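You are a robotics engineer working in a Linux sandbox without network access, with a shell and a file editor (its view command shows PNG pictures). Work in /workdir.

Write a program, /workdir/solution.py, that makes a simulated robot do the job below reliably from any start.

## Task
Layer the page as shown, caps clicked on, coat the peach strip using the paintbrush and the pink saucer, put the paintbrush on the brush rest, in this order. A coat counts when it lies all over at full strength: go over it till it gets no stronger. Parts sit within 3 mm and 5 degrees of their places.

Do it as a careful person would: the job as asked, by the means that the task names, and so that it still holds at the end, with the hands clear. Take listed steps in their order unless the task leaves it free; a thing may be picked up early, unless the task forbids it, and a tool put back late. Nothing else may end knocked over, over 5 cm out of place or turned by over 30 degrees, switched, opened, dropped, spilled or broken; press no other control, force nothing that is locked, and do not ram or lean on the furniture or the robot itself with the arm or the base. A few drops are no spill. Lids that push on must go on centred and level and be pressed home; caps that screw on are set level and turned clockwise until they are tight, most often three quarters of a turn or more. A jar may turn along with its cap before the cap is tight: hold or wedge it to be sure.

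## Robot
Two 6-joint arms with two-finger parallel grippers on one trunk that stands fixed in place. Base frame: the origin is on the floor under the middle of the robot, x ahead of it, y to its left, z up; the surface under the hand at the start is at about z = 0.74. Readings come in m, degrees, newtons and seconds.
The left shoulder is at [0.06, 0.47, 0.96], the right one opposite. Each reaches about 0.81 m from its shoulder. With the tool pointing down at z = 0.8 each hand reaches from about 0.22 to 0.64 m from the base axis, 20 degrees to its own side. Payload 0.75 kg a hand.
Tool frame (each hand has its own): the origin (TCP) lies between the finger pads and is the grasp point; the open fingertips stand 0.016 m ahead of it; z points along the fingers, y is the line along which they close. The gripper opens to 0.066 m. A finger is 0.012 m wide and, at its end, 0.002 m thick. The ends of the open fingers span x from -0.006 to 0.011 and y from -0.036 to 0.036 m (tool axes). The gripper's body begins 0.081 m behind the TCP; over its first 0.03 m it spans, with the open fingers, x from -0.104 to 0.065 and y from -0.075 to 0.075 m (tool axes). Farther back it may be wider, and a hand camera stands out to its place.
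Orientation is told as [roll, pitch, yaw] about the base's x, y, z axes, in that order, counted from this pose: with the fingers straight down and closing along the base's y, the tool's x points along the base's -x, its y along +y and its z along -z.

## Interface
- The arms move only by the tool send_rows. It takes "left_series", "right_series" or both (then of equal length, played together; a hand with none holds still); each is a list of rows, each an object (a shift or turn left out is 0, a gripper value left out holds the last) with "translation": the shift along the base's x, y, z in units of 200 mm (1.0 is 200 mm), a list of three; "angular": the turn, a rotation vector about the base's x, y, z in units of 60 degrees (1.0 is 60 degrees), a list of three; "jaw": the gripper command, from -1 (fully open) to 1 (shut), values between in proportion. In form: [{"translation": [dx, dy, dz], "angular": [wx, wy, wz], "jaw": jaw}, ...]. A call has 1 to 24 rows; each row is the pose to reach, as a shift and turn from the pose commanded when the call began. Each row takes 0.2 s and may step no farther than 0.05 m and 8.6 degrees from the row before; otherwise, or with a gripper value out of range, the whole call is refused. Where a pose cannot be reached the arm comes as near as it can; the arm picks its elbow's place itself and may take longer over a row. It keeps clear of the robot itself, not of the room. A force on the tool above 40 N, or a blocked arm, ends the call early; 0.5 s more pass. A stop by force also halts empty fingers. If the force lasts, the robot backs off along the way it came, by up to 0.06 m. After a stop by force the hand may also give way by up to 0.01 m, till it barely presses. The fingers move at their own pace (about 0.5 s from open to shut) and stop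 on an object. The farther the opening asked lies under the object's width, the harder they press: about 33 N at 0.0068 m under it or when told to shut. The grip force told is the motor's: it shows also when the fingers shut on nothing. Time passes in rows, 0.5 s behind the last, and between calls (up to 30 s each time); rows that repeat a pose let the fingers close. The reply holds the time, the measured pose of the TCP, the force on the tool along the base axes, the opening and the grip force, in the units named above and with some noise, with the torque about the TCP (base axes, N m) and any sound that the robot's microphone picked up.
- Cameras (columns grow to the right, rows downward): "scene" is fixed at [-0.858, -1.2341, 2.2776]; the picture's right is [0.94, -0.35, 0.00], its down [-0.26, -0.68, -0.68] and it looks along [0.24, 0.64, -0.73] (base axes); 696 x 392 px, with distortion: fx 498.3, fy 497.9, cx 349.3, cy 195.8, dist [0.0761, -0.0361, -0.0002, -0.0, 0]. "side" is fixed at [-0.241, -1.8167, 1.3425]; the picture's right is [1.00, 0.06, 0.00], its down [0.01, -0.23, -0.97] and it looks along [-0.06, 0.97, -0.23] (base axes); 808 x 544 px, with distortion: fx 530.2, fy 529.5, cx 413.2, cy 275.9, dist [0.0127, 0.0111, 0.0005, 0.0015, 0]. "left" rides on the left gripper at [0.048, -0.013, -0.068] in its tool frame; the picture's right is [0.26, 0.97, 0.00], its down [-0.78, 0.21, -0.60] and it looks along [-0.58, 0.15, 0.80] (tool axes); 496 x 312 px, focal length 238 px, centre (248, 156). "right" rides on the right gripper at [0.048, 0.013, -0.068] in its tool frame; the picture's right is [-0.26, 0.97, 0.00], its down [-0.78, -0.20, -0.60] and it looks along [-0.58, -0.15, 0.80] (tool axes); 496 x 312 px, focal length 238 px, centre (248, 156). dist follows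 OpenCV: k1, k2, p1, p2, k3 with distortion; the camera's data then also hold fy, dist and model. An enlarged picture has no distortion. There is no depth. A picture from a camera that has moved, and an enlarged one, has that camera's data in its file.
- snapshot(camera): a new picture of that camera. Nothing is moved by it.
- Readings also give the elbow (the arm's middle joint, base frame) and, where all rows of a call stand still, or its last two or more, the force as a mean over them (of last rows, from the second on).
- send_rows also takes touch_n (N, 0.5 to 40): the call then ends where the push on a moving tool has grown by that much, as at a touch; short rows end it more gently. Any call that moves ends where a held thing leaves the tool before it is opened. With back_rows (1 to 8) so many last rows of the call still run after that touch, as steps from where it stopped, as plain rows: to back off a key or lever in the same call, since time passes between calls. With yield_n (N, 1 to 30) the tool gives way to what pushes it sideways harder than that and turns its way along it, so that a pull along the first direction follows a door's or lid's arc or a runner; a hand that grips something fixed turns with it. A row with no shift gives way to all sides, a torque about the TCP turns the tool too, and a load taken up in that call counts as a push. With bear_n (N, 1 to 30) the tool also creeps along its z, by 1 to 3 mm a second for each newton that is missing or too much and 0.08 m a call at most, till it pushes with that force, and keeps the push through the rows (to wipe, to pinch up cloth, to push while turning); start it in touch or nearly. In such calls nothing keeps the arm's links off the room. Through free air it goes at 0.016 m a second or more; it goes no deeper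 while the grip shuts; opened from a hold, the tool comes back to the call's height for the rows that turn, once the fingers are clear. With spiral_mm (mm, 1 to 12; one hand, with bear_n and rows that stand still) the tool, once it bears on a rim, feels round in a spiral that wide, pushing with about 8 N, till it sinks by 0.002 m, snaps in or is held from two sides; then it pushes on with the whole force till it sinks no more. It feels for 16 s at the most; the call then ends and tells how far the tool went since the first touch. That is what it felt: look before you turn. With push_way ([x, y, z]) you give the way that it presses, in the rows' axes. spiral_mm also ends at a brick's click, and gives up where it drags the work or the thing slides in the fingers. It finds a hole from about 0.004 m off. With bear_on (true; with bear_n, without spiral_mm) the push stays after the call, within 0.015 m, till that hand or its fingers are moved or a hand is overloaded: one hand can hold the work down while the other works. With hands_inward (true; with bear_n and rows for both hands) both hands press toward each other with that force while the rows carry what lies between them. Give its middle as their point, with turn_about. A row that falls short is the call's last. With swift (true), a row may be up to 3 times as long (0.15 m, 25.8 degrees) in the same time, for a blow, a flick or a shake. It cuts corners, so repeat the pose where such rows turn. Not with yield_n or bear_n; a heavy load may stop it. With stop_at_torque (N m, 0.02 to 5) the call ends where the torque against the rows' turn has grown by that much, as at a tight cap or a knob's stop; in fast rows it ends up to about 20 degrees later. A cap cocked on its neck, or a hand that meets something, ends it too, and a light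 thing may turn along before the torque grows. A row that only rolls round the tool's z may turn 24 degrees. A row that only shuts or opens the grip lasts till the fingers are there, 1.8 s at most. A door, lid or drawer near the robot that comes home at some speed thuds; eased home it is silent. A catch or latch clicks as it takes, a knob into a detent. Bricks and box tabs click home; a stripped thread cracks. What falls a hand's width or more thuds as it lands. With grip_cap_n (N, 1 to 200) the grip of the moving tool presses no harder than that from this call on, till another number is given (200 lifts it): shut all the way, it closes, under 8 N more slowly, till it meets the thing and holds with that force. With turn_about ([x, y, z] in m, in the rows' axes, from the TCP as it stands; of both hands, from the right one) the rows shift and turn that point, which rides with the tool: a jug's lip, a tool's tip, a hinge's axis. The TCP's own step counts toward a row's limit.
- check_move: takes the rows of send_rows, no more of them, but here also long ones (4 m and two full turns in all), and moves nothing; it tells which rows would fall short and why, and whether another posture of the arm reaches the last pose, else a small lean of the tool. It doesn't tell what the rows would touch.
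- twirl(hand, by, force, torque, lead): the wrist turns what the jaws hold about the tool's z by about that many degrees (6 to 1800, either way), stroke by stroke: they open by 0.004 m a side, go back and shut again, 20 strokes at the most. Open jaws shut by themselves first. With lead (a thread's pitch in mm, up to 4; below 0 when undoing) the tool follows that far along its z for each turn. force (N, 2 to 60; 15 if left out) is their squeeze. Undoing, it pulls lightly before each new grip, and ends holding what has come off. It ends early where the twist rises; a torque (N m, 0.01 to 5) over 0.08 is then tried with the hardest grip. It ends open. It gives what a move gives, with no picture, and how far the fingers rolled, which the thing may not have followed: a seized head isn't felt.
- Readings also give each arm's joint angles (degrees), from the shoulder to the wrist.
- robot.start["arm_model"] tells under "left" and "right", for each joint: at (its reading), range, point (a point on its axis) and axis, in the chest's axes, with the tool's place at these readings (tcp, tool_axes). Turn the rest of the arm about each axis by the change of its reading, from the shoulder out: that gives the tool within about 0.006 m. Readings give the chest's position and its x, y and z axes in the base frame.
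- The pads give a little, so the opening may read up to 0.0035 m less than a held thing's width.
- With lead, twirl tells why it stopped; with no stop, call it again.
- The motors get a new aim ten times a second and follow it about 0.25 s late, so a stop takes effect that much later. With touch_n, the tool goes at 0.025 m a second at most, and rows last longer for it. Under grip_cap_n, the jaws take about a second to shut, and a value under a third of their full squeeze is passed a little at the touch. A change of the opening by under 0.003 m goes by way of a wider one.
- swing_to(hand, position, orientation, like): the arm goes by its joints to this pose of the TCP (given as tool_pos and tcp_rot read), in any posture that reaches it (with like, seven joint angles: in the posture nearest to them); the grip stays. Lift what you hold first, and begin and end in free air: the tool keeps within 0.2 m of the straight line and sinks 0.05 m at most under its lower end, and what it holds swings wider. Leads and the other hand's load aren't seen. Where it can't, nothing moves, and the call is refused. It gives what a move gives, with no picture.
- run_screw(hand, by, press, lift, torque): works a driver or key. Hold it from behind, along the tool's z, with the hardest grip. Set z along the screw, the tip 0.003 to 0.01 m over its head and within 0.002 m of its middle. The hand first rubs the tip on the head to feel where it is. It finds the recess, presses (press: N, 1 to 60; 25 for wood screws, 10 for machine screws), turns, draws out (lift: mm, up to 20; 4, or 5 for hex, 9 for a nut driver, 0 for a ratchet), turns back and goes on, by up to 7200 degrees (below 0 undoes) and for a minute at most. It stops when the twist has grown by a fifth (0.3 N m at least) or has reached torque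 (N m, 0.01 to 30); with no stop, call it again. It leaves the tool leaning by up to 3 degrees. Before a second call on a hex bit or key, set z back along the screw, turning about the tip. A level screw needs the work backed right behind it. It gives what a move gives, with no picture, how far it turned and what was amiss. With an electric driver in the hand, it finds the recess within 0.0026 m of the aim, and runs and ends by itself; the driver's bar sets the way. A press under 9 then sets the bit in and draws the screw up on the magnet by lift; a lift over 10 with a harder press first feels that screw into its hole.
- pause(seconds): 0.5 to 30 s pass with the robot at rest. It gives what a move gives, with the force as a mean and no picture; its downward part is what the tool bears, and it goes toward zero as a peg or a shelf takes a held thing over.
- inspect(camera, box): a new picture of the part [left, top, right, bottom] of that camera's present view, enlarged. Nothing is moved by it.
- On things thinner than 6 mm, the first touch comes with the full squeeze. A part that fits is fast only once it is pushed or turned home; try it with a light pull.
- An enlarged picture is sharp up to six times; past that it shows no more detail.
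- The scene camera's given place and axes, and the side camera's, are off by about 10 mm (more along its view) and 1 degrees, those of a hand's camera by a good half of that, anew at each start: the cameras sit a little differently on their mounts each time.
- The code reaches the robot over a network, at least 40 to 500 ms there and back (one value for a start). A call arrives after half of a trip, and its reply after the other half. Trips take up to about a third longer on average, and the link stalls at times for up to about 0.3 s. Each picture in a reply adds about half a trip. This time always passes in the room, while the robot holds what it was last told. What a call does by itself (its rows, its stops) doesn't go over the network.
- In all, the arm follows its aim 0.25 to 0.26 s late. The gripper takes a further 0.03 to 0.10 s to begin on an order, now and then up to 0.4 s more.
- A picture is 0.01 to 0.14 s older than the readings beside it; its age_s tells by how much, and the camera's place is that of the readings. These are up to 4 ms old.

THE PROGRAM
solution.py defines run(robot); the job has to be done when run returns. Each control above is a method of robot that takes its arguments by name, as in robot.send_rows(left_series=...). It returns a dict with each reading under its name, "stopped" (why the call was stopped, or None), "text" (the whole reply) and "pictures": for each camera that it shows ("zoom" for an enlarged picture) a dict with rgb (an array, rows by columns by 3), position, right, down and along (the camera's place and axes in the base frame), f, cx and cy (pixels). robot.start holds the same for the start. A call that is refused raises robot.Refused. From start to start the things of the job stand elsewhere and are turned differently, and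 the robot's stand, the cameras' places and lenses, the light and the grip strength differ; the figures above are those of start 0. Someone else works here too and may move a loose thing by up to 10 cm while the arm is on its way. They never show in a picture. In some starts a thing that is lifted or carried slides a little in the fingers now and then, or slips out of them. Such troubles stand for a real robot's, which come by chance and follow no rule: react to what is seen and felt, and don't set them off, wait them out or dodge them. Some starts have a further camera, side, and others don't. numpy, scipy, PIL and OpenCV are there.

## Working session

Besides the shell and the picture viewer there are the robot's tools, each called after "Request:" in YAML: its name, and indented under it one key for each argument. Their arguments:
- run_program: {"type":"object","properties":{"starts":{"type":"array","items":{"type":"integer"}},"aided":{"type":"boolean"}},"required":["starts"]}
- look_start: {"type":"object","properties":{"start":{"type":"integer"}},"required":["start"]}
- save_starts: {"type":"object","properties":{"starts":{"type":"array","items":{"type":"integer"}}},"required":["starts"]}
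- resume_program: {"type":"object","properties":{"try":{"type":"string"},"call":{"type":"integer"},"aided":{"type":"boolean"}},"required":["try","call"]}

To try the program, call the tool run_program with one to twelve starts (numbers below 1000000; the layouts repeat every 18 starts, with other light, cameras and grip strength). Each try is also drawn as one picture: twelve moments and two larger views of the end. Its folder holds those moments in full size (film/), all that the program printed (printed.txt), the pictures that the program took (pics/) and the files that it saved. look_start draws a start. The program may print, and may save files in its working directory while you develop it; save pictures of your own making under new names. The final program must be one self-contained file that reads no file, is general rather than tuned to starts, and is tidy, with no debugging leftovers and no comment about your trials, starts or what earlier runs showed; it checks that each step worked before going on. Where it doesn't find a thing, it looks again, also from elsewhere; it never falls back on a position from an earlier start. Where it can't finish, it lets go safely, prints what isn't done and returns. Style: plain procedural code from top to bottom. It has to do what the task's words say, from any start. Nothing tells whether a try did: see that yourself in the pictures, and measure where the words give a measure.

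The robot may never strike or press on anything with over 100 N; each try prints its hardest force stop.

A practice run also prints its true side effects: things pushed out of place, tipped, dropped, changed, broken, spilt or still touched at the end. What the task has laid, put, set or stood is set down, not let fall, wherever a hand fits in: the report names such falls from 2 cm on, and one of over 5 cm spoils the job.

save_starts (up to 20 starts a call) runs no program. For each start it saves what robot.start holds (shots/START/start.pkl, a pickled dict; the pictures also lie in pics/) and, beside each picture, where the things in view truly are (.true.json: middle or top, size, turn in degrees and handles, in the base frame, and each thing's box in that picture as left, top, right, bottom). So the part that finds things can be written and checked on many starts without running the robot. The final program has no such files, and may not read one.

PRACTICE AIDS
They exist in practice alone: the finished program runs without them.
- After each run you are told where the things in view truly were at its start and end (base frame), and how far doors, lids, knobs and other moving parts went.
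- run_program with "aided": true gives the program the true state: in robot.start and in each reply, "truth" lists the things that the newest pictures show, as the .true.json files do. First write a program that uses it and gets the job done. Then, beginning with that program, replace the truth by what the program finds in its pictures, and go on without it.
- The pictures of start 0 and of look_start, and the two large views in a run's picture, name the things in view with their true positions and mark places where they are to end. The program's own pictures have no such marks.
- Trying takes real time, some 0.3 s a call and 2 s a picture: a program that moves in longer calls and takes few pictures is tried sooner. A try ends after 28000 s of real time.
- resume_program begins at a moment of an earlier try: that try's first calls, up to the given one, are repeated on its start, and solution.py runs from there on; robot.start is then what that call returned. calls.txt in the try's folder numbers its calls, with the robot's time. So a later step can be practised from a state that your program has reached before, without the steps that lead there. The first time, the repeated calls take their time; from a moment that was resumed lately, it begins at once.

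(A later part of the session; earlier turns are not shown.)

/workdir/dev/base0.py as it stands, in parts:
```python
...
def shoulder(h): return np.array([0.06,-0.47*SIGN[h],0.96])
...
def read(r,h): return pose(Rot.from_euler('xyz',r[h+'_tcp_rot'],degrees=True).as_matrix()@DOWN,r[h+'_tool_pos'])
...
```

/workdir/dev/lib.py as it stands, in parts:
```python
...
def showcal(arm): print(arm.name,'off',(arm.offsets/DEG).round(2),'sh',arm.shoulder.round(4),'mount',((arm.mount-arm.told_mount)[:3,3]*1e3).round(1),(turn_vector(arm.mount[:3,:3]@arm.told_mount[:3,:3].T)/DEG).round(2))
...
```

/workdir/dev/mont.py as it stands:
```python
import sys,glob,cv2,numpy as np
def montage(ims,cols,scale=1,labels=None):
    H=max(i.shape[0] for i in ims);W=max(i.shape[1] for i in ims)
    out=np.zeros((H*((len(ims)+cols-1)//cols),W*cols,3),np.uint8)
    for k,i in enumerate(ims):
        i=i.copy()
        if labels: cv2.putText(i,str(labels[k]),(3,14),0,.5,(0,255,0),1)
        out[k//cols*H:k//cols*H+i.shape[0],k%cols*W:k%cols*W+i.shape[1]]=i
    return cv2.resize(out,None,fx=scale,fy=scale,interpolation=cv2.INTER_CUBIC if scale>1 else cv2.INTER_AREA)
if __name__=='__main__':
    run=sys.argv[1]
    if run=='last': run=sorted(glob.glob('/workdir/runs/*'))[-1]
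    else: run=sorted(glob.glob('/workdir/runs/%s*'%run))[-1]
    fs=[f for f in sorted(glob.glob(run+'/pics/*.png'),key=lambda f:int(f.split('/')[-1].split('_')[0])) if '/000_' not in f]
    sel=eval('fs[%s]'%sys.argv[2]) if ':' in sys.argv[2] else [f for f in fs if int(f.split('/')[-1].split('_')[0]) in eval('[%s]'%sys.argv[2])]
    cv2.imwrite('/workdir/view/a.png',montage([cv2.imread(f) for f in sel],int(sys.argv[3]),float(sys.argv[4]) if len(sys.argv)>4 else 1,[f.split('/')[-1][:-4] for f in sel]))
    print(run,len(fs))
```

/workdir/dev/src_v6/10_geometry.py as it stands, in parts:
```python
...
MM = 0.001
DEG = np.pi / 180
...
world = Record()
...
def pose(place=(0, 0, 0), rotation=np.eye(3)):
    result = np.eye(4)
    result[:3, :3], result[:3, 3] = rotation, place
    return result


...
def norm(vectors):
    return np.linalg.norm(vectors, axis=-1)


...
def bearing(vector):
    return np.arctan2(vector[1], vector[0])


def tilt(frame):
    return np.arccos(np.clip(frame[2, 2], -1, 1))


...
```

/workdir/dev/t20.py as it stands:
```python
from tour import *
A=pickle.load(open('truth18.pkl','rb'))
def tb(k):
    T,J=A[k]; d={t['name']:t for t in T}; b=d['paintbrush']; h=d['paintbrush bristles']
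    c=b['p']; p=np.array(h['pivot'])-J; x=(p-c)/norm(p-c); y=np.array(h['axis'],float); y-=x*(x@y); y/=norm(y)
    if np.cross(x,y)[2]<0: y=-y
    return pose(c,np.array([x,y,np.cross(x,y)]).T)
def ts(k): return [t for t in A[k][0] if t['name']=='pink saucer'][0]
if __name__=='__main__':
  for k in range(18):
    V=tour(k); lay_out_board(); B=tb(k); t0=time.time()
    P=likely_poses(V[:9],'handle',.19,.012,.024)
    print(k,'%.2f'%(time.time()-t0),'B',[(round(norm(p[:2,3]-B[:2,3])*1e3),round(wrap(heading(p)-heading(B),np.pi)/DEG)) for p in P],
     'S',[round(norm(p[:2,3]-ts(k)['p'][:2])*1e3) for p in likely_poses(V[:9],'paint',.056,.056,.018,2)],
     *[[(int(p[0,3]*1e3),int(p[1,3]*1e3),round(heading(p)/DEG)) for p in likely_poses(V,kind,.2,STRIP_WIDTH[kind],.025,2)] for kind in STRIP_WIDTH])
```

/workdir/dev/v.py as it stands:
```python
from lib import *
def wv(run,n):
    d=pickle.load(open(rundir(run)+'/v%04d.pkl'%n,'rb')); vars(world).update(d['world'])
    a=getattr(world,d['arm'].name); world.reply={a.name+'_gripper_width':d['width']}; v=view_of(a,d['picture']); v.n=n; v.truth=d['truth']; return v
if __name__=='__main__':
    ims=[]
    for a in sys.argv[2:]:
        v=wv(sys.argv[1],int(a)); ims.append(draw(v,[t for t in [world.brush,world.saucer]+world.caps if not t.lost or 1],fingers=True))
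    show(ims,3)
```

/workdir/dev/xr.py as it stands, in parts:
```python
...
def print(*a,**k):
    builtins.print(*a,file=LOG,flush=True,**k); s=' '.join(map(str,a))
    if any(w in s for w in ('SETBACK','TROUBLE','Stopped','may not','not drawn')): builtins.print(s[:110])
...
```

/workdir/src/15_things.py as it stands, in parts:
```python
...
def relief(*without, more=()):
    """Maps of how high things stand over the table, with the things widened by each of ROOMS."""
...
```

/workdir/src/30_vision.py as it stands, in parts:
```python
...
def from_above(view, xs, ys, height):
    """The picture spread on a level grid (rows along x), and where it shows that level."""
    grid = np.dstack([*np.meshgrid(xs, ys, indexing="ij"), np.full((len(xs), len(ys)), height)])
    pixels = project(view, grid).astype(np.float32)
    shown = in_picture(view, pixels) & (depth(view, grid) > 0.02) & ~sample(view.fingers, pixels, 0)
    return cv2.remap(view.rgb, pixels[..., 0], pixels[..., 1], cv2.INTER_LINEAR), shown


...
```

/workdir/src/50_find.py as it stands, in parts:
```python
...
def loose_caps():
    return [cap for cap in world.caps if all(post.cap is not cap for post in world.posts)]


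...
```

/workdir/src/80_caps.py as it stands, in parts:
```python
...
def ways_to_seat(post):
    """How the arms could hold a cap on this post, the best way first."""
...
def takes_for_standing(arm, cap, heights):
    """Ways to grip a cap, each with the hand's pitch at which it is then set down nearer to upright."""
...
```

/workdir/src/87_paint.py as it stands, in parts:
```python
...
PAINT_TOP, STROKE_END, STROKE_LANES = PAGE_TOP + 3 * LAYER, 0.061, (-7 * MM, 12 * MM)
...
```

```bash
cd /workdir/dev; cat t23.py; cat ed.py; cat xrx.py
```

```text
from t20 import *
def P(T): return (T[:3,3]*1e3).round().astype(int).tolist()
def yp(T):
    yaw=bearing(T[:,1])-np.pi/2; return '%d/%d'%(round(wrap(yaw)/DEG),round(np.arcsin(T[:3,2]@rz(yaw)[:,0])/DEG))
def take(plan): plan.arm.held=plan.thing; plan.arm.grip=inverse(plan.thing.pose)@plan.tool; print(' ',plan.arm.name[0].upper(),plan.thing.kind,P(plan.thing.pose)[:2],yp(plan.tool),'%.1f'%plan.score,end='')
def set_down(arm,tool,w):
    t=arm.held; t.pose=tool@inverse(arm.grip); arm.held=None; print(' ->',P(t.pose),yp(tool),'tilt %d'%(tilt(t.pose)/DEG),end=';')
    if t.kind=='cap': t.pose=pose([*t.pose[:2,3],.015]) if tilt(t.pose)<.8 else pose([*t.pose[:2,3],.016],rz(bearing(t.pose[:,2]))@ry(np.pi/2))
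def see_brush(*a): pass
def check_cap(c): c.checked=True
def move_strip(plan): take(plan); plan.arm.held=None; plan.thing.pose=plan.seat; print(' ->',P(plan.seat)[1],end=';')
def seat_cap(plan,post): take(plan); plan.arm.held=None; plan.thing.pose=shifted(post.pose,.006*UP); post.cap=plan.thing; print(' => %s %.1f'%(yp(plan.way.tool),plan.way.above*1e3),end=';')
import lib
for f in (take,set_down,see_brush,check_cap,move_strip,seat_cap): setattr(lib,f.__name__,f)
def setup(k):
    V=tour(k); world.failures=[]; lay_out_board()
    for a in (world.left,world.right): a.held=None
    find(world.brush,V[:9]); find(world.saucer,V[:9])
    for t in A[k][0]:
        if t['name']=='post cap': world.caps.append(body('cap',pose(t['p'],rz({0:np.pi,1:np.pi-.12,3:-np.pi/2}.get(k,0))@ry(t['tilt']*DEG)),CAP,checked=True))
if __name__=='__main__':
  for k in map(int,sys.argv[1:]):
    setup(k); print('==',k,A[k][1],len(world.caps))
    for step,a in [(clear_brush,())]+[(lay_layer,(i,)) for i in range(3)]+[(cap_post,(p,)) for p in world.posts]:
        t0=time.time()
        try: step(*a)
        except Trouble as e: print('TROUBLE',e,end='')
        print(' (%.1fs)'%(time.time()-t0),end='\n' if step is not lay_layer else '')
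def sub(p,a,b):
    import glob
    p=glob.glob('/workdir/src/'+p+'*')[0]; s=open(p).read(); assert s.count(a)>=1,(p,a); open(p,'w').write(s.replace(a,b))
def cut(p,a):
    import glob
    p=glob.glob('/workdir/src/'+p+'*')[0]; s=open(p).read(); open(p,'w').write(s[:s.index(a)])
def add(p,t):
    import glob
    open(glob.glob('/workdir/src/'+p+'*')[0],'a').write(t)
def func(p,name,new):
    import glob,re
    p=glob.glob('/workdir/src/'+p+'*')[0]; s=open(p).read(); m=re.search(r'^def %s\(.*?(?=^\S|\Z)(?<!^def )'%name,s,re.S|re.M)
    i=s.index('def %s('%name); m=re.compile(r'\n\n\n(?=\S)|\n*\Z').search(s,i); open(p,'w').write(s[:i]+new.strip('\n')+s[m.start():])
# resume from whichever checkpoint matches
def find_ckpt(robot):
    import glob
    for d in sorted(glob.glob('/workdir/runs/*_start*'),reverse=True):
        if d.split('/')[-1]<'059': break
        fs=sorted(glob.glob(d+'/ckpt*.pkl'),key=lambda f:int(f.split('ckpt')[1][:-4]))
        for i,f in enumerate(fs):
            w=pickle.load(open(f,'rb'))
            if abs(w['reply']['clock']-robot.start['clock'])<12 and norm(np.array(w['reply']['right_tool_pos'])-robot.start['right_tool_pos'])<.002 and norm(np.array(w['reply']['left_tool_pos'])-robot.start['left_tool_pos'])<.002:
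                return d.split('/')[-1],int(f.split('ckpt')[1][:-4]),w.get('done',i+1)
    raise RuntimeError('no ckpt')
_keep3=keep_trying; DBG.skip=0; DBG.only=99
def keep_trying(step,*a):
    if DBG.skip>0: DBG.skip-=1; return
    if DBG.only<=0: raise SystemExit
    DBG.only-=1
    return _keep3(step,*a)
def set_up(robot):
    r,n,done=find_ckpt(robot); builtins.print('from',r,n,done); restore(robot.r,r,n); world.done=DBG.skip=done
    J=pickle.load(open('/workdir/dev/truth18.pkl','rb'))[int(r.split('start')[1])%18][1]; DBG.J=J; DBG.tr=tr
    if hasattr(DBG,'fix'): DBG.fix()
def run(robot): _run2(robot)
```

```bash
cd /workdir/dev; cat > t50.py <<'E'
from lib import *
def P(T): return (T[:3,3]*1e3).round().astype(int).tolist()
w=pickle.load(open('/workdir/runs/066_start43/ckpt242.pkl','rb')); vars(world).update(w)
for a in (world.left,world.right): showcal(a)
post=world.posts[4]; ways=ways_to_seat(post)
print([(w.arm.name,w.pitch,w.above,round(w.score,2)) for w in ways])
for cap in loose_caps():
    print(P(cap.pose),tilt(cap.pose)/DEG)
    h=relief(cap)
    for arm in (world.left,world.right):
        print(' ',arm.name,[(p.pitch,q,round(p.score,2)) for p,q in takes_for_standing(arm,cap,h)][:12])
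        print('  dist',norm(cap.pose[:2,3]-arm.shoulder[:2]))
print(P(world.saucer.pose),P(world.brush.pose),bearing(world.brush.pose[:,0])/DEG)
h=relief()[0]
cv2.imwrite('/workdir/view/a.png',cv2.resize(cv2.applyColorMap((h[50:420,100:700][::-1,::-1]*5000).clip(0,255).astype(np.uint8),cv2.COLORMAP_JET),None,fx=2,fy=2))
E
python3 t50.py; ls ../runs/066_start43/ | head -30 | tr '\n' ' '; ls ../runs/066_start43/film
```

```text
left off [-0.62 -0.17 -0.03  1.94  0.18 -3.92] sh [-0.3803  0.4719  0.2187] mount [-4.1  0.8 -1.9] [-0.74  0.26 -0.  ]
right off [ 0.34  0.19 -0.09 -0.94 -1.45 -1.67] sh [-0.3859 -0.47    0.2218] mount [10.   4.  -9.4] [-0.08  0.06  0.37]
[('left', 27, 0.0035, np.float64(0.91)), ('right', 27, 0.0035, np.float64(0.89)), ('left', 34, 0.0035, np.float64(0.75)), ('right', 34, 0.0035, np.float64(0.75)), ('left', 27, 0.005, np.float64(0.69)), ('right', 27, 0.005, np.float64(0.67)), ('right', 34, 0.005, np.float64(0.53)), ('left', 34, 0.005, np.float64(0.53)), ('left', 20, 0.0035, np.float64(0.44)), ('right', 40, 0.0035, np.float64(0.37)), ('left', 40, 0.0035, np.float64(0.35)), ('left', 20, 0.005, np.float64(0.26)), ('right', 40, 0.005, np.float64(0.14)), ('left', 40, 0.005, np.float64(0.13)), ('left', 45, 0.0035, np.float64(0.11)), ('right', 45, 0.0035, np.float64(0.1)), ('left', 45, 0.005, np.float64(-0.1)), ('right', 45, 0.005, np.float64(-0.12))]
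[156, -164, 7] 88.79014581026593
  left []
  dist 0.831394540641727
  right []
  dist 0.6221629446665444
[-157, -367, 7] 1.0537489147926413
  left []
  dist 0.8680287326507853
  right []
  dist 0.2508937434697103
[96, -256, 15] [41, -525, 7] 15.536522302883174
calls.txt ckpt134.pkl ckpt151.pkl ckpt195.pkl ckpt212.pkl ckpt228.pkl ckpt242.pkl ckpt243.pkl ckpt50.pkl ckpt66.pkl ckpt97.pkl film film.png log.txt pics printed.txt solution.py v0006.pkl v0008.pkl v0010.pkl v0012.pkl v0014.pkl v0016.pkl v0018.pkl v0020.pkl v0022.pkl v0024.pkl v0026.pkl v0028.pkl v0032.pkl 00_0s.png
01_29s.png
02_56s.png
03_83s.png
04_113s.png
05_138s.png
06_175s.png
07_206s.png
08_259s.png
09_323s.png
10_378s.png
11_452s.png
```

View /workdir/view/a.png

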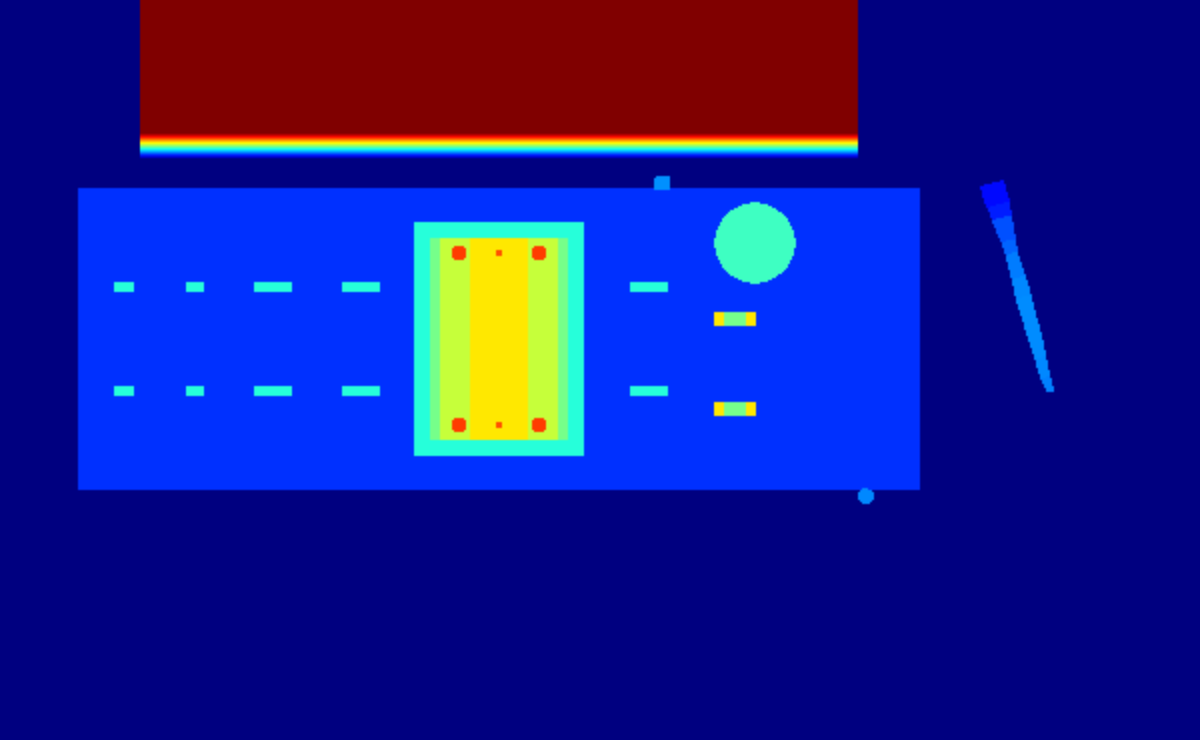

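```bash
cd /workdir/runs; python3 - <<'E'
import glob,re,numpy as np
np.set_printoptions(linewidth=200)
for d in sorted(glob.glob('06[456]*')):
    try: L=open(d+'/log.txt').read().split('\n')
    except: continue
    S=[np.array([list(map(int,p.split('/'))) for p in l.split('shades')[1].split()]) for l in L if 'shades' in l]
    if not S: continue
    print(d,len(S),'bare',S[0].T.tolist())
    for s in S[1:9]+S[9:][-1:]: r=(100*s/S[0]).round().astype(int); print('    ',r[:,0],r[:,1])
E
```

```text
064_start1 7 bare [[105, 109, 114, 107, 105, 104], [101, 104, 104, 106, 102, 99]]
     [100 100 100 100  99  97] [100 100 100  99  97  95]
     [96 90 88 89 90 91] [92 57 76 71 55 61]
     [64 58 57 55 60 63] [90 57 54 53 55 61]
     [64 58 57 55 60 63] [61 54 54 53 55 61]
     [64 58 57 55 59 63] [60 54 54 53 54 61]
     [64 58 57 55 59 62] [60 54 54 53 54 61]
065_start13 10 bare [[105, 108, 113, 105, 104, 102], [102, 103, 104, 105, 100, 100]]
     [90 60 82 97 98 94] [91 56 80 94 98 96]
     [90 60 82 96 97 95] [91 57 80 93 96 94]
     [65 58 81 95 90 64] [62 54 79 92 88 61]
     [64 58 80 92 88 64] [62 54 77 89 85 61]
     [64 57 78 89 86 64] [62 54 54 52 56 61]
     [64 58 78 71 60 64] [62 54 54 52 56 61]
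     [65 58 57 55 60 64] [62 54 54 52 56 61]
     [64 57 57 54 59 63] [61 54 53 52 55 61]
     [64 57 57 54 59 63] [61 54 54 52 55 61]
066_start36 5 bare [[106, 109, 113, 107, 106, 104], [105, 106, 106, 107, 103, 103]]
     [94 93 90 74 63 94] [91 91 92 91 90 94]
     [62 58 57 54 58 62] [62 57 56 54 55 61]
     [62 58 57 54 58 62] [63 57 56 54 55 61]
     [63 58 57 55 58 62] [63 58 56 55 55 61]
066_start44 5 bare [[104, 106, 109, 104, 103, 102], [104, 105, 105, 106, 101, 101]]
     [91 62 59 57 65 95] [ 95  88  89  92  97 100]
     [63 59 59 57 60 64] [64 58 57 57 57 62]
     [63 59 59 57 60 64] [63 58 57 57 56 61]
     [63 59 59 57 60 64] [63 58 57 56 56 61]
066_start45 11 bare [[105, 108, 113, 106, 105, 104], [104, 105, 105, 106, 102, 100]]
     [100 100  99 100  97  94] [ 99 100 101 100  99  97]
     [101 100 100  99  90  65] [ 99 100 100 100  98  92]
     [94 91 91 75 61 65] [92 58 55 55 56 61]
     [93 62 78 75 61 65] [89 58 55 55 56 61]
     [93 62 78 75 61 64] [88 58 55 55 56 61]
     [90 61 58 57 61 64] [61 55 55 55 56 61]
     [90 62 58 58 61 65] [62 56 55 55 56 61]
     [65 60 59 58 61 65] [61 55 55 56 56 62]
     [65 60 59 58 61 65] [61 55 55 55 56 61]
066_start47 7 bare [[102, 103, 105, 102, 101, 101], [102, 103, 102, 103, 100, 100]]
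     [102 103 103 101 100  99] [101 102 102 102 100  99]
     [99 99 98 76 61 64] [94 60 78 74 61 94]
     [93 64 62 59 62 65] [65 58 58 56 58 63]
     [66 61 62 58 62 65] [64 58 58 56 57 62]
     [70 65 65 61 65 68] [67 60 60 59 60 65]
     [68 63 63 60 63 67] [65 58 58 57 58 63]
066_start48 5 bare [[104, 104, 106, 102, 103, 102], [103, 103, 103, 103, 100, 101]]
     [ 96  99 100  98  97  97] [63 57 56 55 59 91]
     [64 61 59 57 60 64] [64 58 57 56 56 61]
     [63 61 59 57 59 64] [63 58 56 56 56 61]
     [64 61 59 57 59 64] [63 58 56 56 56 61]
066_start51 10 bare [[103, 104, 106, 104, 103, 102], [101, 102, 103, 104, 102, 100]]
     [100 100  99  99  99 100] [100 100  99  99  99 100]
     [99 99 99 95 95 94] [94 60 56 57 61 91]
     [99 99 98 96 96 94] [95 61 57 57 61 92]
     [91 93 95 77 63 67] [62 57 56 57 57 61]
     [90 93 94 76 62 66] [62 57 56 56 56 61]
     [91 93 95 77 62 67] [62 57 56 57 57 61]
     [67 62 63 59 62 67] [62 57 56 57 57 61]
     [67 63 63 60 63 67] [63 58 57 57 57 62]
     [68 63 64 60 64 68] [64 59 58 58 58 63]
066_start52 7 bare [[104, 106, 109, 104, 103, 101], [102, 103, 104, 105, 101, 100]]
     [96 98 96 96 96 93] [63 56 56 55 56 62]
     [96 99 97 96 90 65] [62 56 56 55 56 61]
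     [96 99 96 77 61 65] [62 56 56 55 56 61]
     [66 61 61 59 62 66] [63 57 56 56 57 62]
     [65 60 61 58 61 65] [62 56 56 55 56 61]
     [65 61 61 58 61 66] [62 56 56 55 56 61]
066_start53 44 bare [[119, 122, 127, 121, 118, 118], [109, 117, 118, 121, 117, 114]]
     [101 101 101 101 101  99] [ 99 101 101 100  99  99]
     [98 97 94 96 97 96] [89 60 54 54 57 93]
     [94 93 91 93 94 90] [62 56 54 54 54 61]
     [100  98  98  99  95  68] [63 59 57 57 57 64]
     [93 92 90 93 90 64] [62 56 55 54 54 61]
     [92 93 92 93 88 64] [62 56 54 54 54 61]
     [63 87 88 89 89 64] [63 57 55 55 54 61]
     [64 87 70 55 59 64] [63 57 55 55 54 61]
     [61 56 54 54 58 62] [65 56 54 53 53 60]
```

```bash
cd /workdir/runs; for s in 36 45 53; do echo == $s; awk '/STEP coat_strip/,0' 066_start$s/log.txt | grep "TAKE\| T \|SETBACK" | cut -c1-150 | head -32; done; cat ../dev/xf.py | head -3 >/dev/null; grep -n "tr(" ../dev/hooks.py
```

```text
== 36
[371] TAKE right brush [  37 -524    7] tilt 1 yaw 15 pitch 13 w 0.03 score 3.47
[385] T shown pivot [  14 -114   70] bend 0.1 slope 24 pitch 14.0 roll -29 err [-0.   0.2 -0.6]
[392] TAKE right brush [  -9 -149   26] tilt 0 yaw 0 pitch 45 w 0.03 score 5.76
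[403] T shown pivot [  11 -118   73] bend 0.1 slope 24 pitch 43.9 roll -32 err [ 0.7  0.8 -0. ]
[414] T shown pivot [  11 -114   72] bend 0.1 slope 24 pitch 42.8 roll -31 err [-0.   1.5 -0.7]
[425] T shown pivot [  11 -116   71] bend 0.1 slope 24 pitch 41.7 roll -31 err [ 0.1  0.3 -1.1]
[436] T shown pivot [  11 -115   70] bend 0.1 slope 25 pitch 41.7 roll -31 err [-0.2  0.2 -1.5]
[447] T shown pivot [  13 -117   72] bend 0.1 slope 24 pitch 40.3 roll -30 err [-0.4  0.2 -1.1]
[458] T shown pivot [  10 -113   65] bend 0.1 slope 27 pitch 42.0 roll -29 err [-2.4 -0.8  0.6]
[469] T shown pivot [  10 -116   70] bend 0.1 slope 25 pitch 41.6 roll -29 err [-0.3  0.7 -1.1]
[480] T shown pivot [  10 -115   70] bend 0.1 slope 25 pitch 41.3 roll -29 err [-0.3  1.  -0.5]
[491] T shown pivot [  13 -119   71] bend 0.1 slope 23 pitch 39.8 roll -30 err [-0.1 -0.4 -1.2]
== 45
[323] TAKE right brush [  40 -495    7] tilt 1 yaw -14 pitch 36 w 0.03 score 4.56
[336] T shown pivot [  12 -114   72] bend 0.1 slope 25 pitch 37.4 roll 0 err [-0.4  1.2 -0.9]
[348] T shown pivot [  11 -114   69] bend 0.1 slope 25 pitch 37.0 roll -1 err [-0.7  1.  -1.8]
[359] T shown pivot [  13 -113   74] bend 0.1 slope 23 pitch 34.6 roll -2 err [-0.4  1.9 -1.7]
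[371] T shown pivot [  11 -113   69] bend 0.1 slope 25 pitch 34.6 roll -3 err [ 0.5  2.  -0.2]
[382] T shown pivot [  13 -113   75] bend 0.1 slope 23 pitch 33.2 roll -5 err [-0.1  1.7 -0.1]
[394] T shown pivot [  12 -114   69] bend 0.1 slope 25 pitch 33.4 roll -6 err [ 0.5  1.4 -0.7]
[405] T shown pivot [  14 -112   76] bend 0.1 slope 23 pitch 31.8 roll -11 err [ 0.1  2.1 -0.7]
[417] T shown pivot [  12 -113   71] bend 0.1 slope 25 pitch 31.6 roll -12 err [ 0.4  1.2 -0.3]
[427] T shown pivot [  14 -113   74] bend 0.1 slope 23 pitch 29.7 roll -14 err [0.6 1.2 0.2]
[439] T shown pivot [  11 -114   71] bend 0.1 slope 25 pitch 29.3 roll -14 err [-0.4  0.7 -1.2]
[449] T shown pivot [  15 -113   80] bend 0.1 slope 21 pitch 25.6 roll -20 err [0.7 3.4 0.6]
[461] T shown pivot [  12 -114   69] bend 0.1 slope 25 pitch 26.4 roll -21 err [ 0.1 -0.  -1.1]
[471] T shown pivot [  16 -112   79] bend 0.1 slope 22 pitch 23.2 roll -21 err [ 0.3  1.  -1.8]
[483] T shown pivot [  12 -114   68] bend 0.1 slope 25 pitch 23.1 roll -21 err [ 0.2 -0.1 -1.5]
[494] T shown pivot [  17 -113   79] bend 0.1 slope 21 pitch 18.9 roll -21 err [ 0.1  0.  -2. ]
[506] T shown pivot [  12 -114   68] bend 0.1 slope 25 pitch 18.7 roll -21 err [ 0.2  0.1 -1.2]
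[517] T shown pivot [  17 -115   77] bend 0.1 slope 22 pitch 15.6 roll -21 err [-0.  -0.3 -1.6]
[529] T shown pivot [  12 -115   68] bend 0.1 slope 25 pitch 15.4 roll -21 err [-0.4 -0.4 -1.9]
[540] T shown pivot [  16 -114   78] bend 0.1 slope 21 pitch 11.6 roll -21 err [-0.1  0.  -1.6]
[552] T shown pivot [  12 -115   69] bend 0.1 slope 25 pitch 11.8 roll -21 err [-0.2 -0.6 -1.9]
[563] T shown pivot [  16 -113   80] bend 0.1 slope 21 pitch 7.2 roll -21 err [-0.5 -0.9 -2.2]
== 53
[396] TAKE right brush [  40 -524    7] tilt 1 yaw 14 pitch 28 w 0.03 score 4.34
[409] T shown pivot [  12 -116   75] bend 0.1 slope 24 pitch 29.3 roll -3 err [-0.   1.6  0.7]
[420] T shown pivot [  12 -113   72] bend 0.1 slope 25 pitch 29.5 roll -4 err [-0.5  0.6 -2.3]
[431] T shown pivot [  17 -113   78] bend 0.1 slope 22 pitch 26.5 roll -7 err [ 0.1  0.5 -0.3]
[442] T shown pivot [  13 -115   74] bend 0.1 slope 24 pitch 26.5 roll -9 err [-0.  -0.8 -1.2]
[453] T shown pivot [  16 -113   80] bend 0.1 slope 22 pitch 23.7 roll -13 err [-0.2 -0.7 -1.2]
[464] T shown pivot [  10 -114   65] bend 0.1 slope 26 pitch 25.5 roll -17 err [-0.3 -0.4 -1. ]
[475] T shown pivot [  14 -115   77] bend 0.1 slope 22 pitch 23.2 roll -19 err [ 0.  -1.  -0.9]
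[486] T shown pivot [  13 -116   72] bend 0.1 slope 25 pitch 23.3 roll -19 err [-0.7 -0.3 -0.2]
[497] T shown pivot [  15 -116   80] bend 0.1 slope 22 pitch 20.8 roll -21 err [-0.5 -0.7 -1.9]
[508] T shown pivot [  15 -113   71] bend 0.1 slope 25 pitch 20.9 roll -21 err [ 0.3 -0.2 -1.6]
[519] T shown pivot [  17 -114   81] bend 0.1 slope 21 pitch 17.2 roll -22 err [ 0.6 -0.7  0.1]
[530] T shown pivot [  13 -115   72] bend 0.1 slope 24 pitch 17.2 roll -22 err [-0.1 -0.5 -2.5]
[541] T shown pivot [  16 -116   75] bend 0.1 slope 23 pitch 14.4 roll -28 err [ 1.  -1.2 -0.2]
[552] T shown pivot [  16 -116   70] bend 0.1 slope 25 pitch 15.3 roll -28 err [-4.4 -2.7  2.4]
[563] T shown pivot [   9 -118   76] bend 0.1 slope 24 pitch 15.0 roll -27 err [-0.4 -0.9 -1.6]
[574] T shown pivot [   8 -118   61] bend 0.1 slope 28 pitch 18.7 roll -27 err [-0.2 -1.1 -1.7]
[585] T shown pivot [  16 -117   77] bend 0.1 slope 23 pitch 16.9 roll -27 err [-0.1 -0.7 -2.3]
[596] T shown pivot [  11 -115   69] bend 0.1 slope 25 pitch 16.4 roll -27 err [ 0.2 -1.  -0.7]
[607] T shown pivot [  11 -117   67] bend 0.1 slope 26 pitch 17.8 roll -26 err [-1.8 -2.  -4. ]
[618] T shown pivot [  10 -120   67] bend 0.1 slope 27 pitch 18.8 roll -27 err [-0.3 -1.5 -1.7]
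[629] T shown pivot [  16 -116   78] bend 0.1 slope 22 pitch 15.5 roll -27 err [ 1.  -0.7  0.7]
[640] T shown pivot [  13 -114   73] bend 0.1 slope 23 pitch 14.9 roll -27 err [-3.8 -2.5  1.1]
[651] T shown pivot [  10 -116   77] bend 0.1 slope 23 pitch 13.8 roll -27 err [ 1.3 -0.8  0.9]
[662] T shown pivot [  16 -115   75] bend 0.1 slope 23 pitch 13.5 roll -27 err [ 0.6 -0.5 -0.2]
[673] T shown pivot [  16 -115   78] bend 0.1 slope 22 pitch 11.0 roll -26 err [ 1.2 -1.3  0.2]
[684] T shown pivot [  10 -119   60] bend 0.1 slope 28 pitch 15.4 roll -27 err [-0.2 -1.7 -2.3]
[695] T shown pivot [  17 -115   78] bend 0.1 slope 23 pitch 12.8 roll -26 err [-0.6 -1.8 -2.1]
[706] T shown pivot [  12 -115   71] bend 0.1 slope 25 pitch 12.5 roll -26 err [-0.9 -1.  -2.9]
[717] T shown pivot [  17 -114   77] bend 0.1 slope 22 pitch 9.5 roll -26 err [ 0.7 -0.5  0.7]
[728] T shown pivot [  15 -115   74] bend 0.1 slope 23 pitch 9.1 roll -26 err [-0.4 -1.  -3.2]
[739] T shown pivot [  17 -114   78] bend 0.1 slope 22 pitch 5.5 roll -26 err [-0.1 -1.1 -2.1]
11:        f=getattr(s.r,k)
23:    w=copy.deepcopy({k:x for k,x in vars(world).items() if k not in('robot','reply','views')}) if getattr(DBG,'deep',0) else None
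30:    if getattr(DBG,'loud',0) or (ok and len(arm.sightings)>9 and norm(d[:3])>.0015) or not ok: print('  [%d] sight'%view.n,arm.name,ok,six(d),'left',six(d2))
76:    say('STEP',step.__name__,[x if isinstance(x,int) else P(x.pose) for x in a],'t=%d'%world.reply['clock']); r=_keep(step,*a); world.done=getattr(world,'done',0)+1; ckpt(); return r
87:    if getattr(DBG,'tr',0): DBG.tr('shown')
```

```bash
cd /workdir/dev; cat t33.py; grep -h "shades" ../runs/066_start45/log.txt ../runs/066_start51/log.txt ../runs/066_start47/log.txt | cut -d' ' -f1 | tr '\n' ' '; python3 t33.py 066_start45:337 066_start45:383 066_start45:406 066_start45:428 066_start45:472 066_start45:564 2>&1 | tail -3
```

```text
from v import *
ims=[]
for a in sys.argv[1:]:
    r,n=a.split(':'); v=wv(r,int(n))
    top,_=from_above(v,np.arange(-.11,.11,.0004),np.arange(-.04,.04,.0004),PAINT_TOP)
    im=np.ascontiguousarray(top.transpose(1,0,2)[::-1,:,::-1]).clip(0,255).astype(np.uint8); cv2.putText(im,a,(3,14),0,.5,(0,255,255),1); ims.append(im)
show(ims,2)
[337] [360] [383] [406] [428] [450] [472] [495] [518] [541] [564] [314] [349] [371] [382] [404] [415] [426] [447] [469] [491] [471] [493] [515] [537] [559] [581] [603] 
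```

```bash
cd /workdir/dev; python3 t33.py 066_start45:337 066_start45:383 066_start45:406 066_start45:428 066_start45:472 066_start45:564 066_start51:382 066_start51:404 066_start47:581 066_start47:537 2>&1 | tail -3
```

```text
(no output)
```

View /workdir/view/a.png

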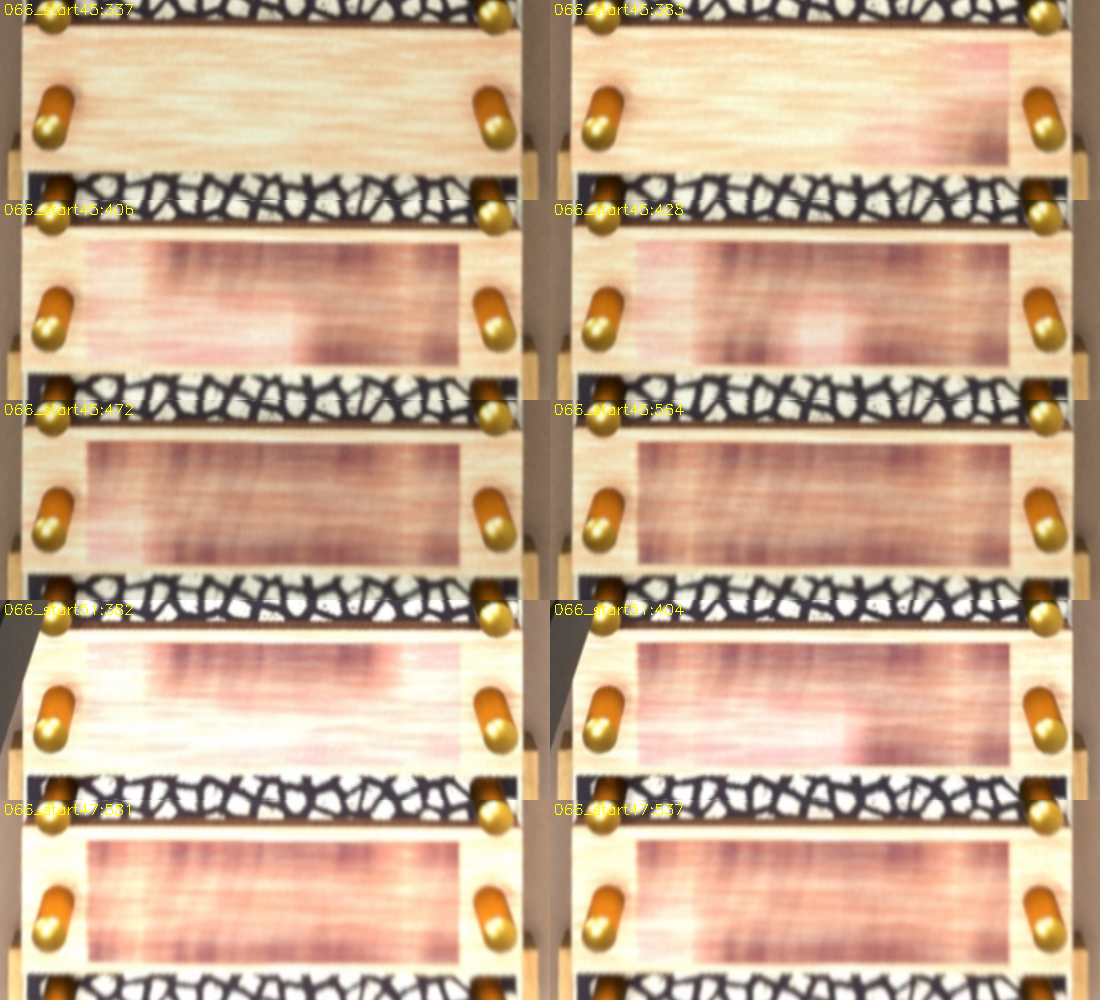

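```bash
cd /workdir/dev; cat > t51.py <<'E'
from v import *
import re
for d in sorted(glob.glob('/workdir/runs/06[456]*')):
    try: L=open(d+'/log.txt').read().split('\n')
    except: continue
    ns=[int(l[1:l.index(']')]) for l in L if 'shades' in l]
    if not ns: continue
    out={}
    for n in ns[:14]:
        try: v=wv(d.split('/')[-1],n)
        except Exception as e: continue
        ys=np.r_[-23:-13,14:24]*MM
        c=from_above(v,np.arange(-73,74)*MM,ys,PAINT_TOP)[0]; b=from_above(v,np.r_[-97:-78,79:98]*MM,ys,PAINT_TOP)[0]
        c=c.reshape(7,21,2,10,3)[:,3:-3].mean((1,3)); b=np.percentile(b.reshape(-1,3),65,axis=0)
        for k,m in dict(gb=c[...,1:].sum(-1)/b[1:].sum(),g=c[...,1]/b[1],gr=c[...,1]/c[...,0]/(b[1]/b[0])).items(): out.setdefault(k,[]).append(m)
    print(d.split('/')[-1],b.round())
    for k,S in out.items():
        R=np.array(S[1:])/S[0]; done=(np.array(out['gb'][1:])/out['gb'][0])<.77
        A=np.array(S[1:])
        print('   ',k,'rel done max %.2f  undone min %.2f | abs %.2f %.2f'%(R[done].max(),R[~done].min(),A[done].max(),A[~done].min()),'undone pct',np.percentile(R[~done],[5,25,50]).round(2))
E
python3 t51.py
```

```text
064_start1 [224. 173. 131.]
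    gb rel done max 0.62  undone min 0.87 | abs 0.65 0.91 undone pct [0.88 0.91 0.97]
    g rel done max 0.60  undone min 0.83 | abs 0.63 0.86 undone pct [0.83 0.86 0.93]
    gr rel done max 0.85  undone min 0.86 | abs 0.89 0.88 undone pct [0.86 0.89 0.94]
065_start13 [199. 156. 125.]
    gb rel done max 0.64  undone min 0.81 | abs 0.72 0.83 undone pct [0.83 0.89 0.93]
    g rel done max 0.62  undone min 0.77 | abs 0.68 0.78 undone pct [0.79 0.84 0.88]
    gr rel done max 0.86  undone min 0.86 | abs 0.91 0.86 undone pct [0.87 0.89 0.91]
066_start36 [249. 233. 198.]
    gb rel done max 0.67  undone min 0.89 | abs 0.73 0.95 undone pct [0.89 0.9  0.91]
    g rel done max 0.67  undone min 0.86 | abs 0.71 0.91 undone pct [0.86 0.87 0.89]
    gr rel done max 0.74  undone min 0.86 | abs 0.79 0.90 undone pct [0.86 0.87 0.89]
066_start44 [250. 229. 191.]
    gb rel done max 0.69  undone min 0.86 | abs 0.72 0.90 undone pct [0.87 0.91 0.95]
    g rel done max 0.69  undone min 0.82 | abs 0.71 0.85 undone pct [0.83 0.89 0.92]
    gr rel done max 0.76  undone min 0.83 | abs 0.79 0.85 undone pct [0.83 0.9  0.92]
066_start45 [242. 219. 178.]
    gb rel done max 0.64  undone min 0.85 | abs 0.69 0.91 undone pct [0.9  0.92 0.98]
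    g rel done max 0.63  undone min 0.83 | abs 0.67 0.87 undone pct [0.87 0.9  0.96]
    gr rel done max 0.79  undone min 0.85 | abs 0.81 0.88 undone pct [0.87 0.9  0.96]
066_start47 [254. 254. 219.]
    gb rel done max 0.68  undone min 0.92 | abs 0.69 0.93 undone pct [0.94 0.98 1.  ]
    g rel done max 0.70  undone min 0.90 | abs 0.71 0.89 undone pct [0.91 0.96 0.99]
    gr rel done max 0.83  undone min 0.90 | abs 0.83 0.90 undone pct [0.91 0.96 0.99]
066_start48 [254. 237. 194.]
    gb rel done max 0.64  undone min 0.91 | abs 0.65 0.90 undone pct [0.92 0.97 0.98]
    g rel done max 0.64  undone min 0.86 | abs 0.65 0.86 undone pct [0.89 0.95 0.96]
    gr rel done max 0.77  undone min 0.87 | abs 0.78 0.86 undone pct [0.89 0.95 0.96]
066_start51 [254. 254. 227.]
    gb rel done max 0.69  undone min 0.89 | abs 0.70 0.92 undone pct [0.9  0.93 0.97]
    g rel done max 0.68  undone min 0.88 | abs 0.69 0.88 undone pct [0.88 0.92 0.96]
    gr rel done max 0.80  undone min 0.88 | abs 0.80 0.88 undone pct [0.88 0.93 0.97]
066_start52 [254. 238. 197.]
    gb rel done max 0.64  undone min 0.86 | abs 0.67 0.91 undone pct [0.9  0.95 0.96]
    g rel done max 0.64  undone min 0.85 | abs 0.66 0.88 undone pct [0.87 0.93 0.93]
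    gr rel done max 0.75  undone min 0.85 | abs 0.78 0.88 undone pct [0.88 0.93 0.93]
066_start53 [252. 232. 185.]
    gb rel done max 0.65  undone min 0.81 | abs 0.74 0.97 undone pct [0.83 0.9  0.94]
    g rel done max 0.64  undone min 0.79 | abs 0.71 0.91 undone pct [0.81 0.86 0.91]
    gr rel done max 0.76  undone min 0.79 | abs 0.86 0.91 undone pct [0.82 0.87 0.92]
```

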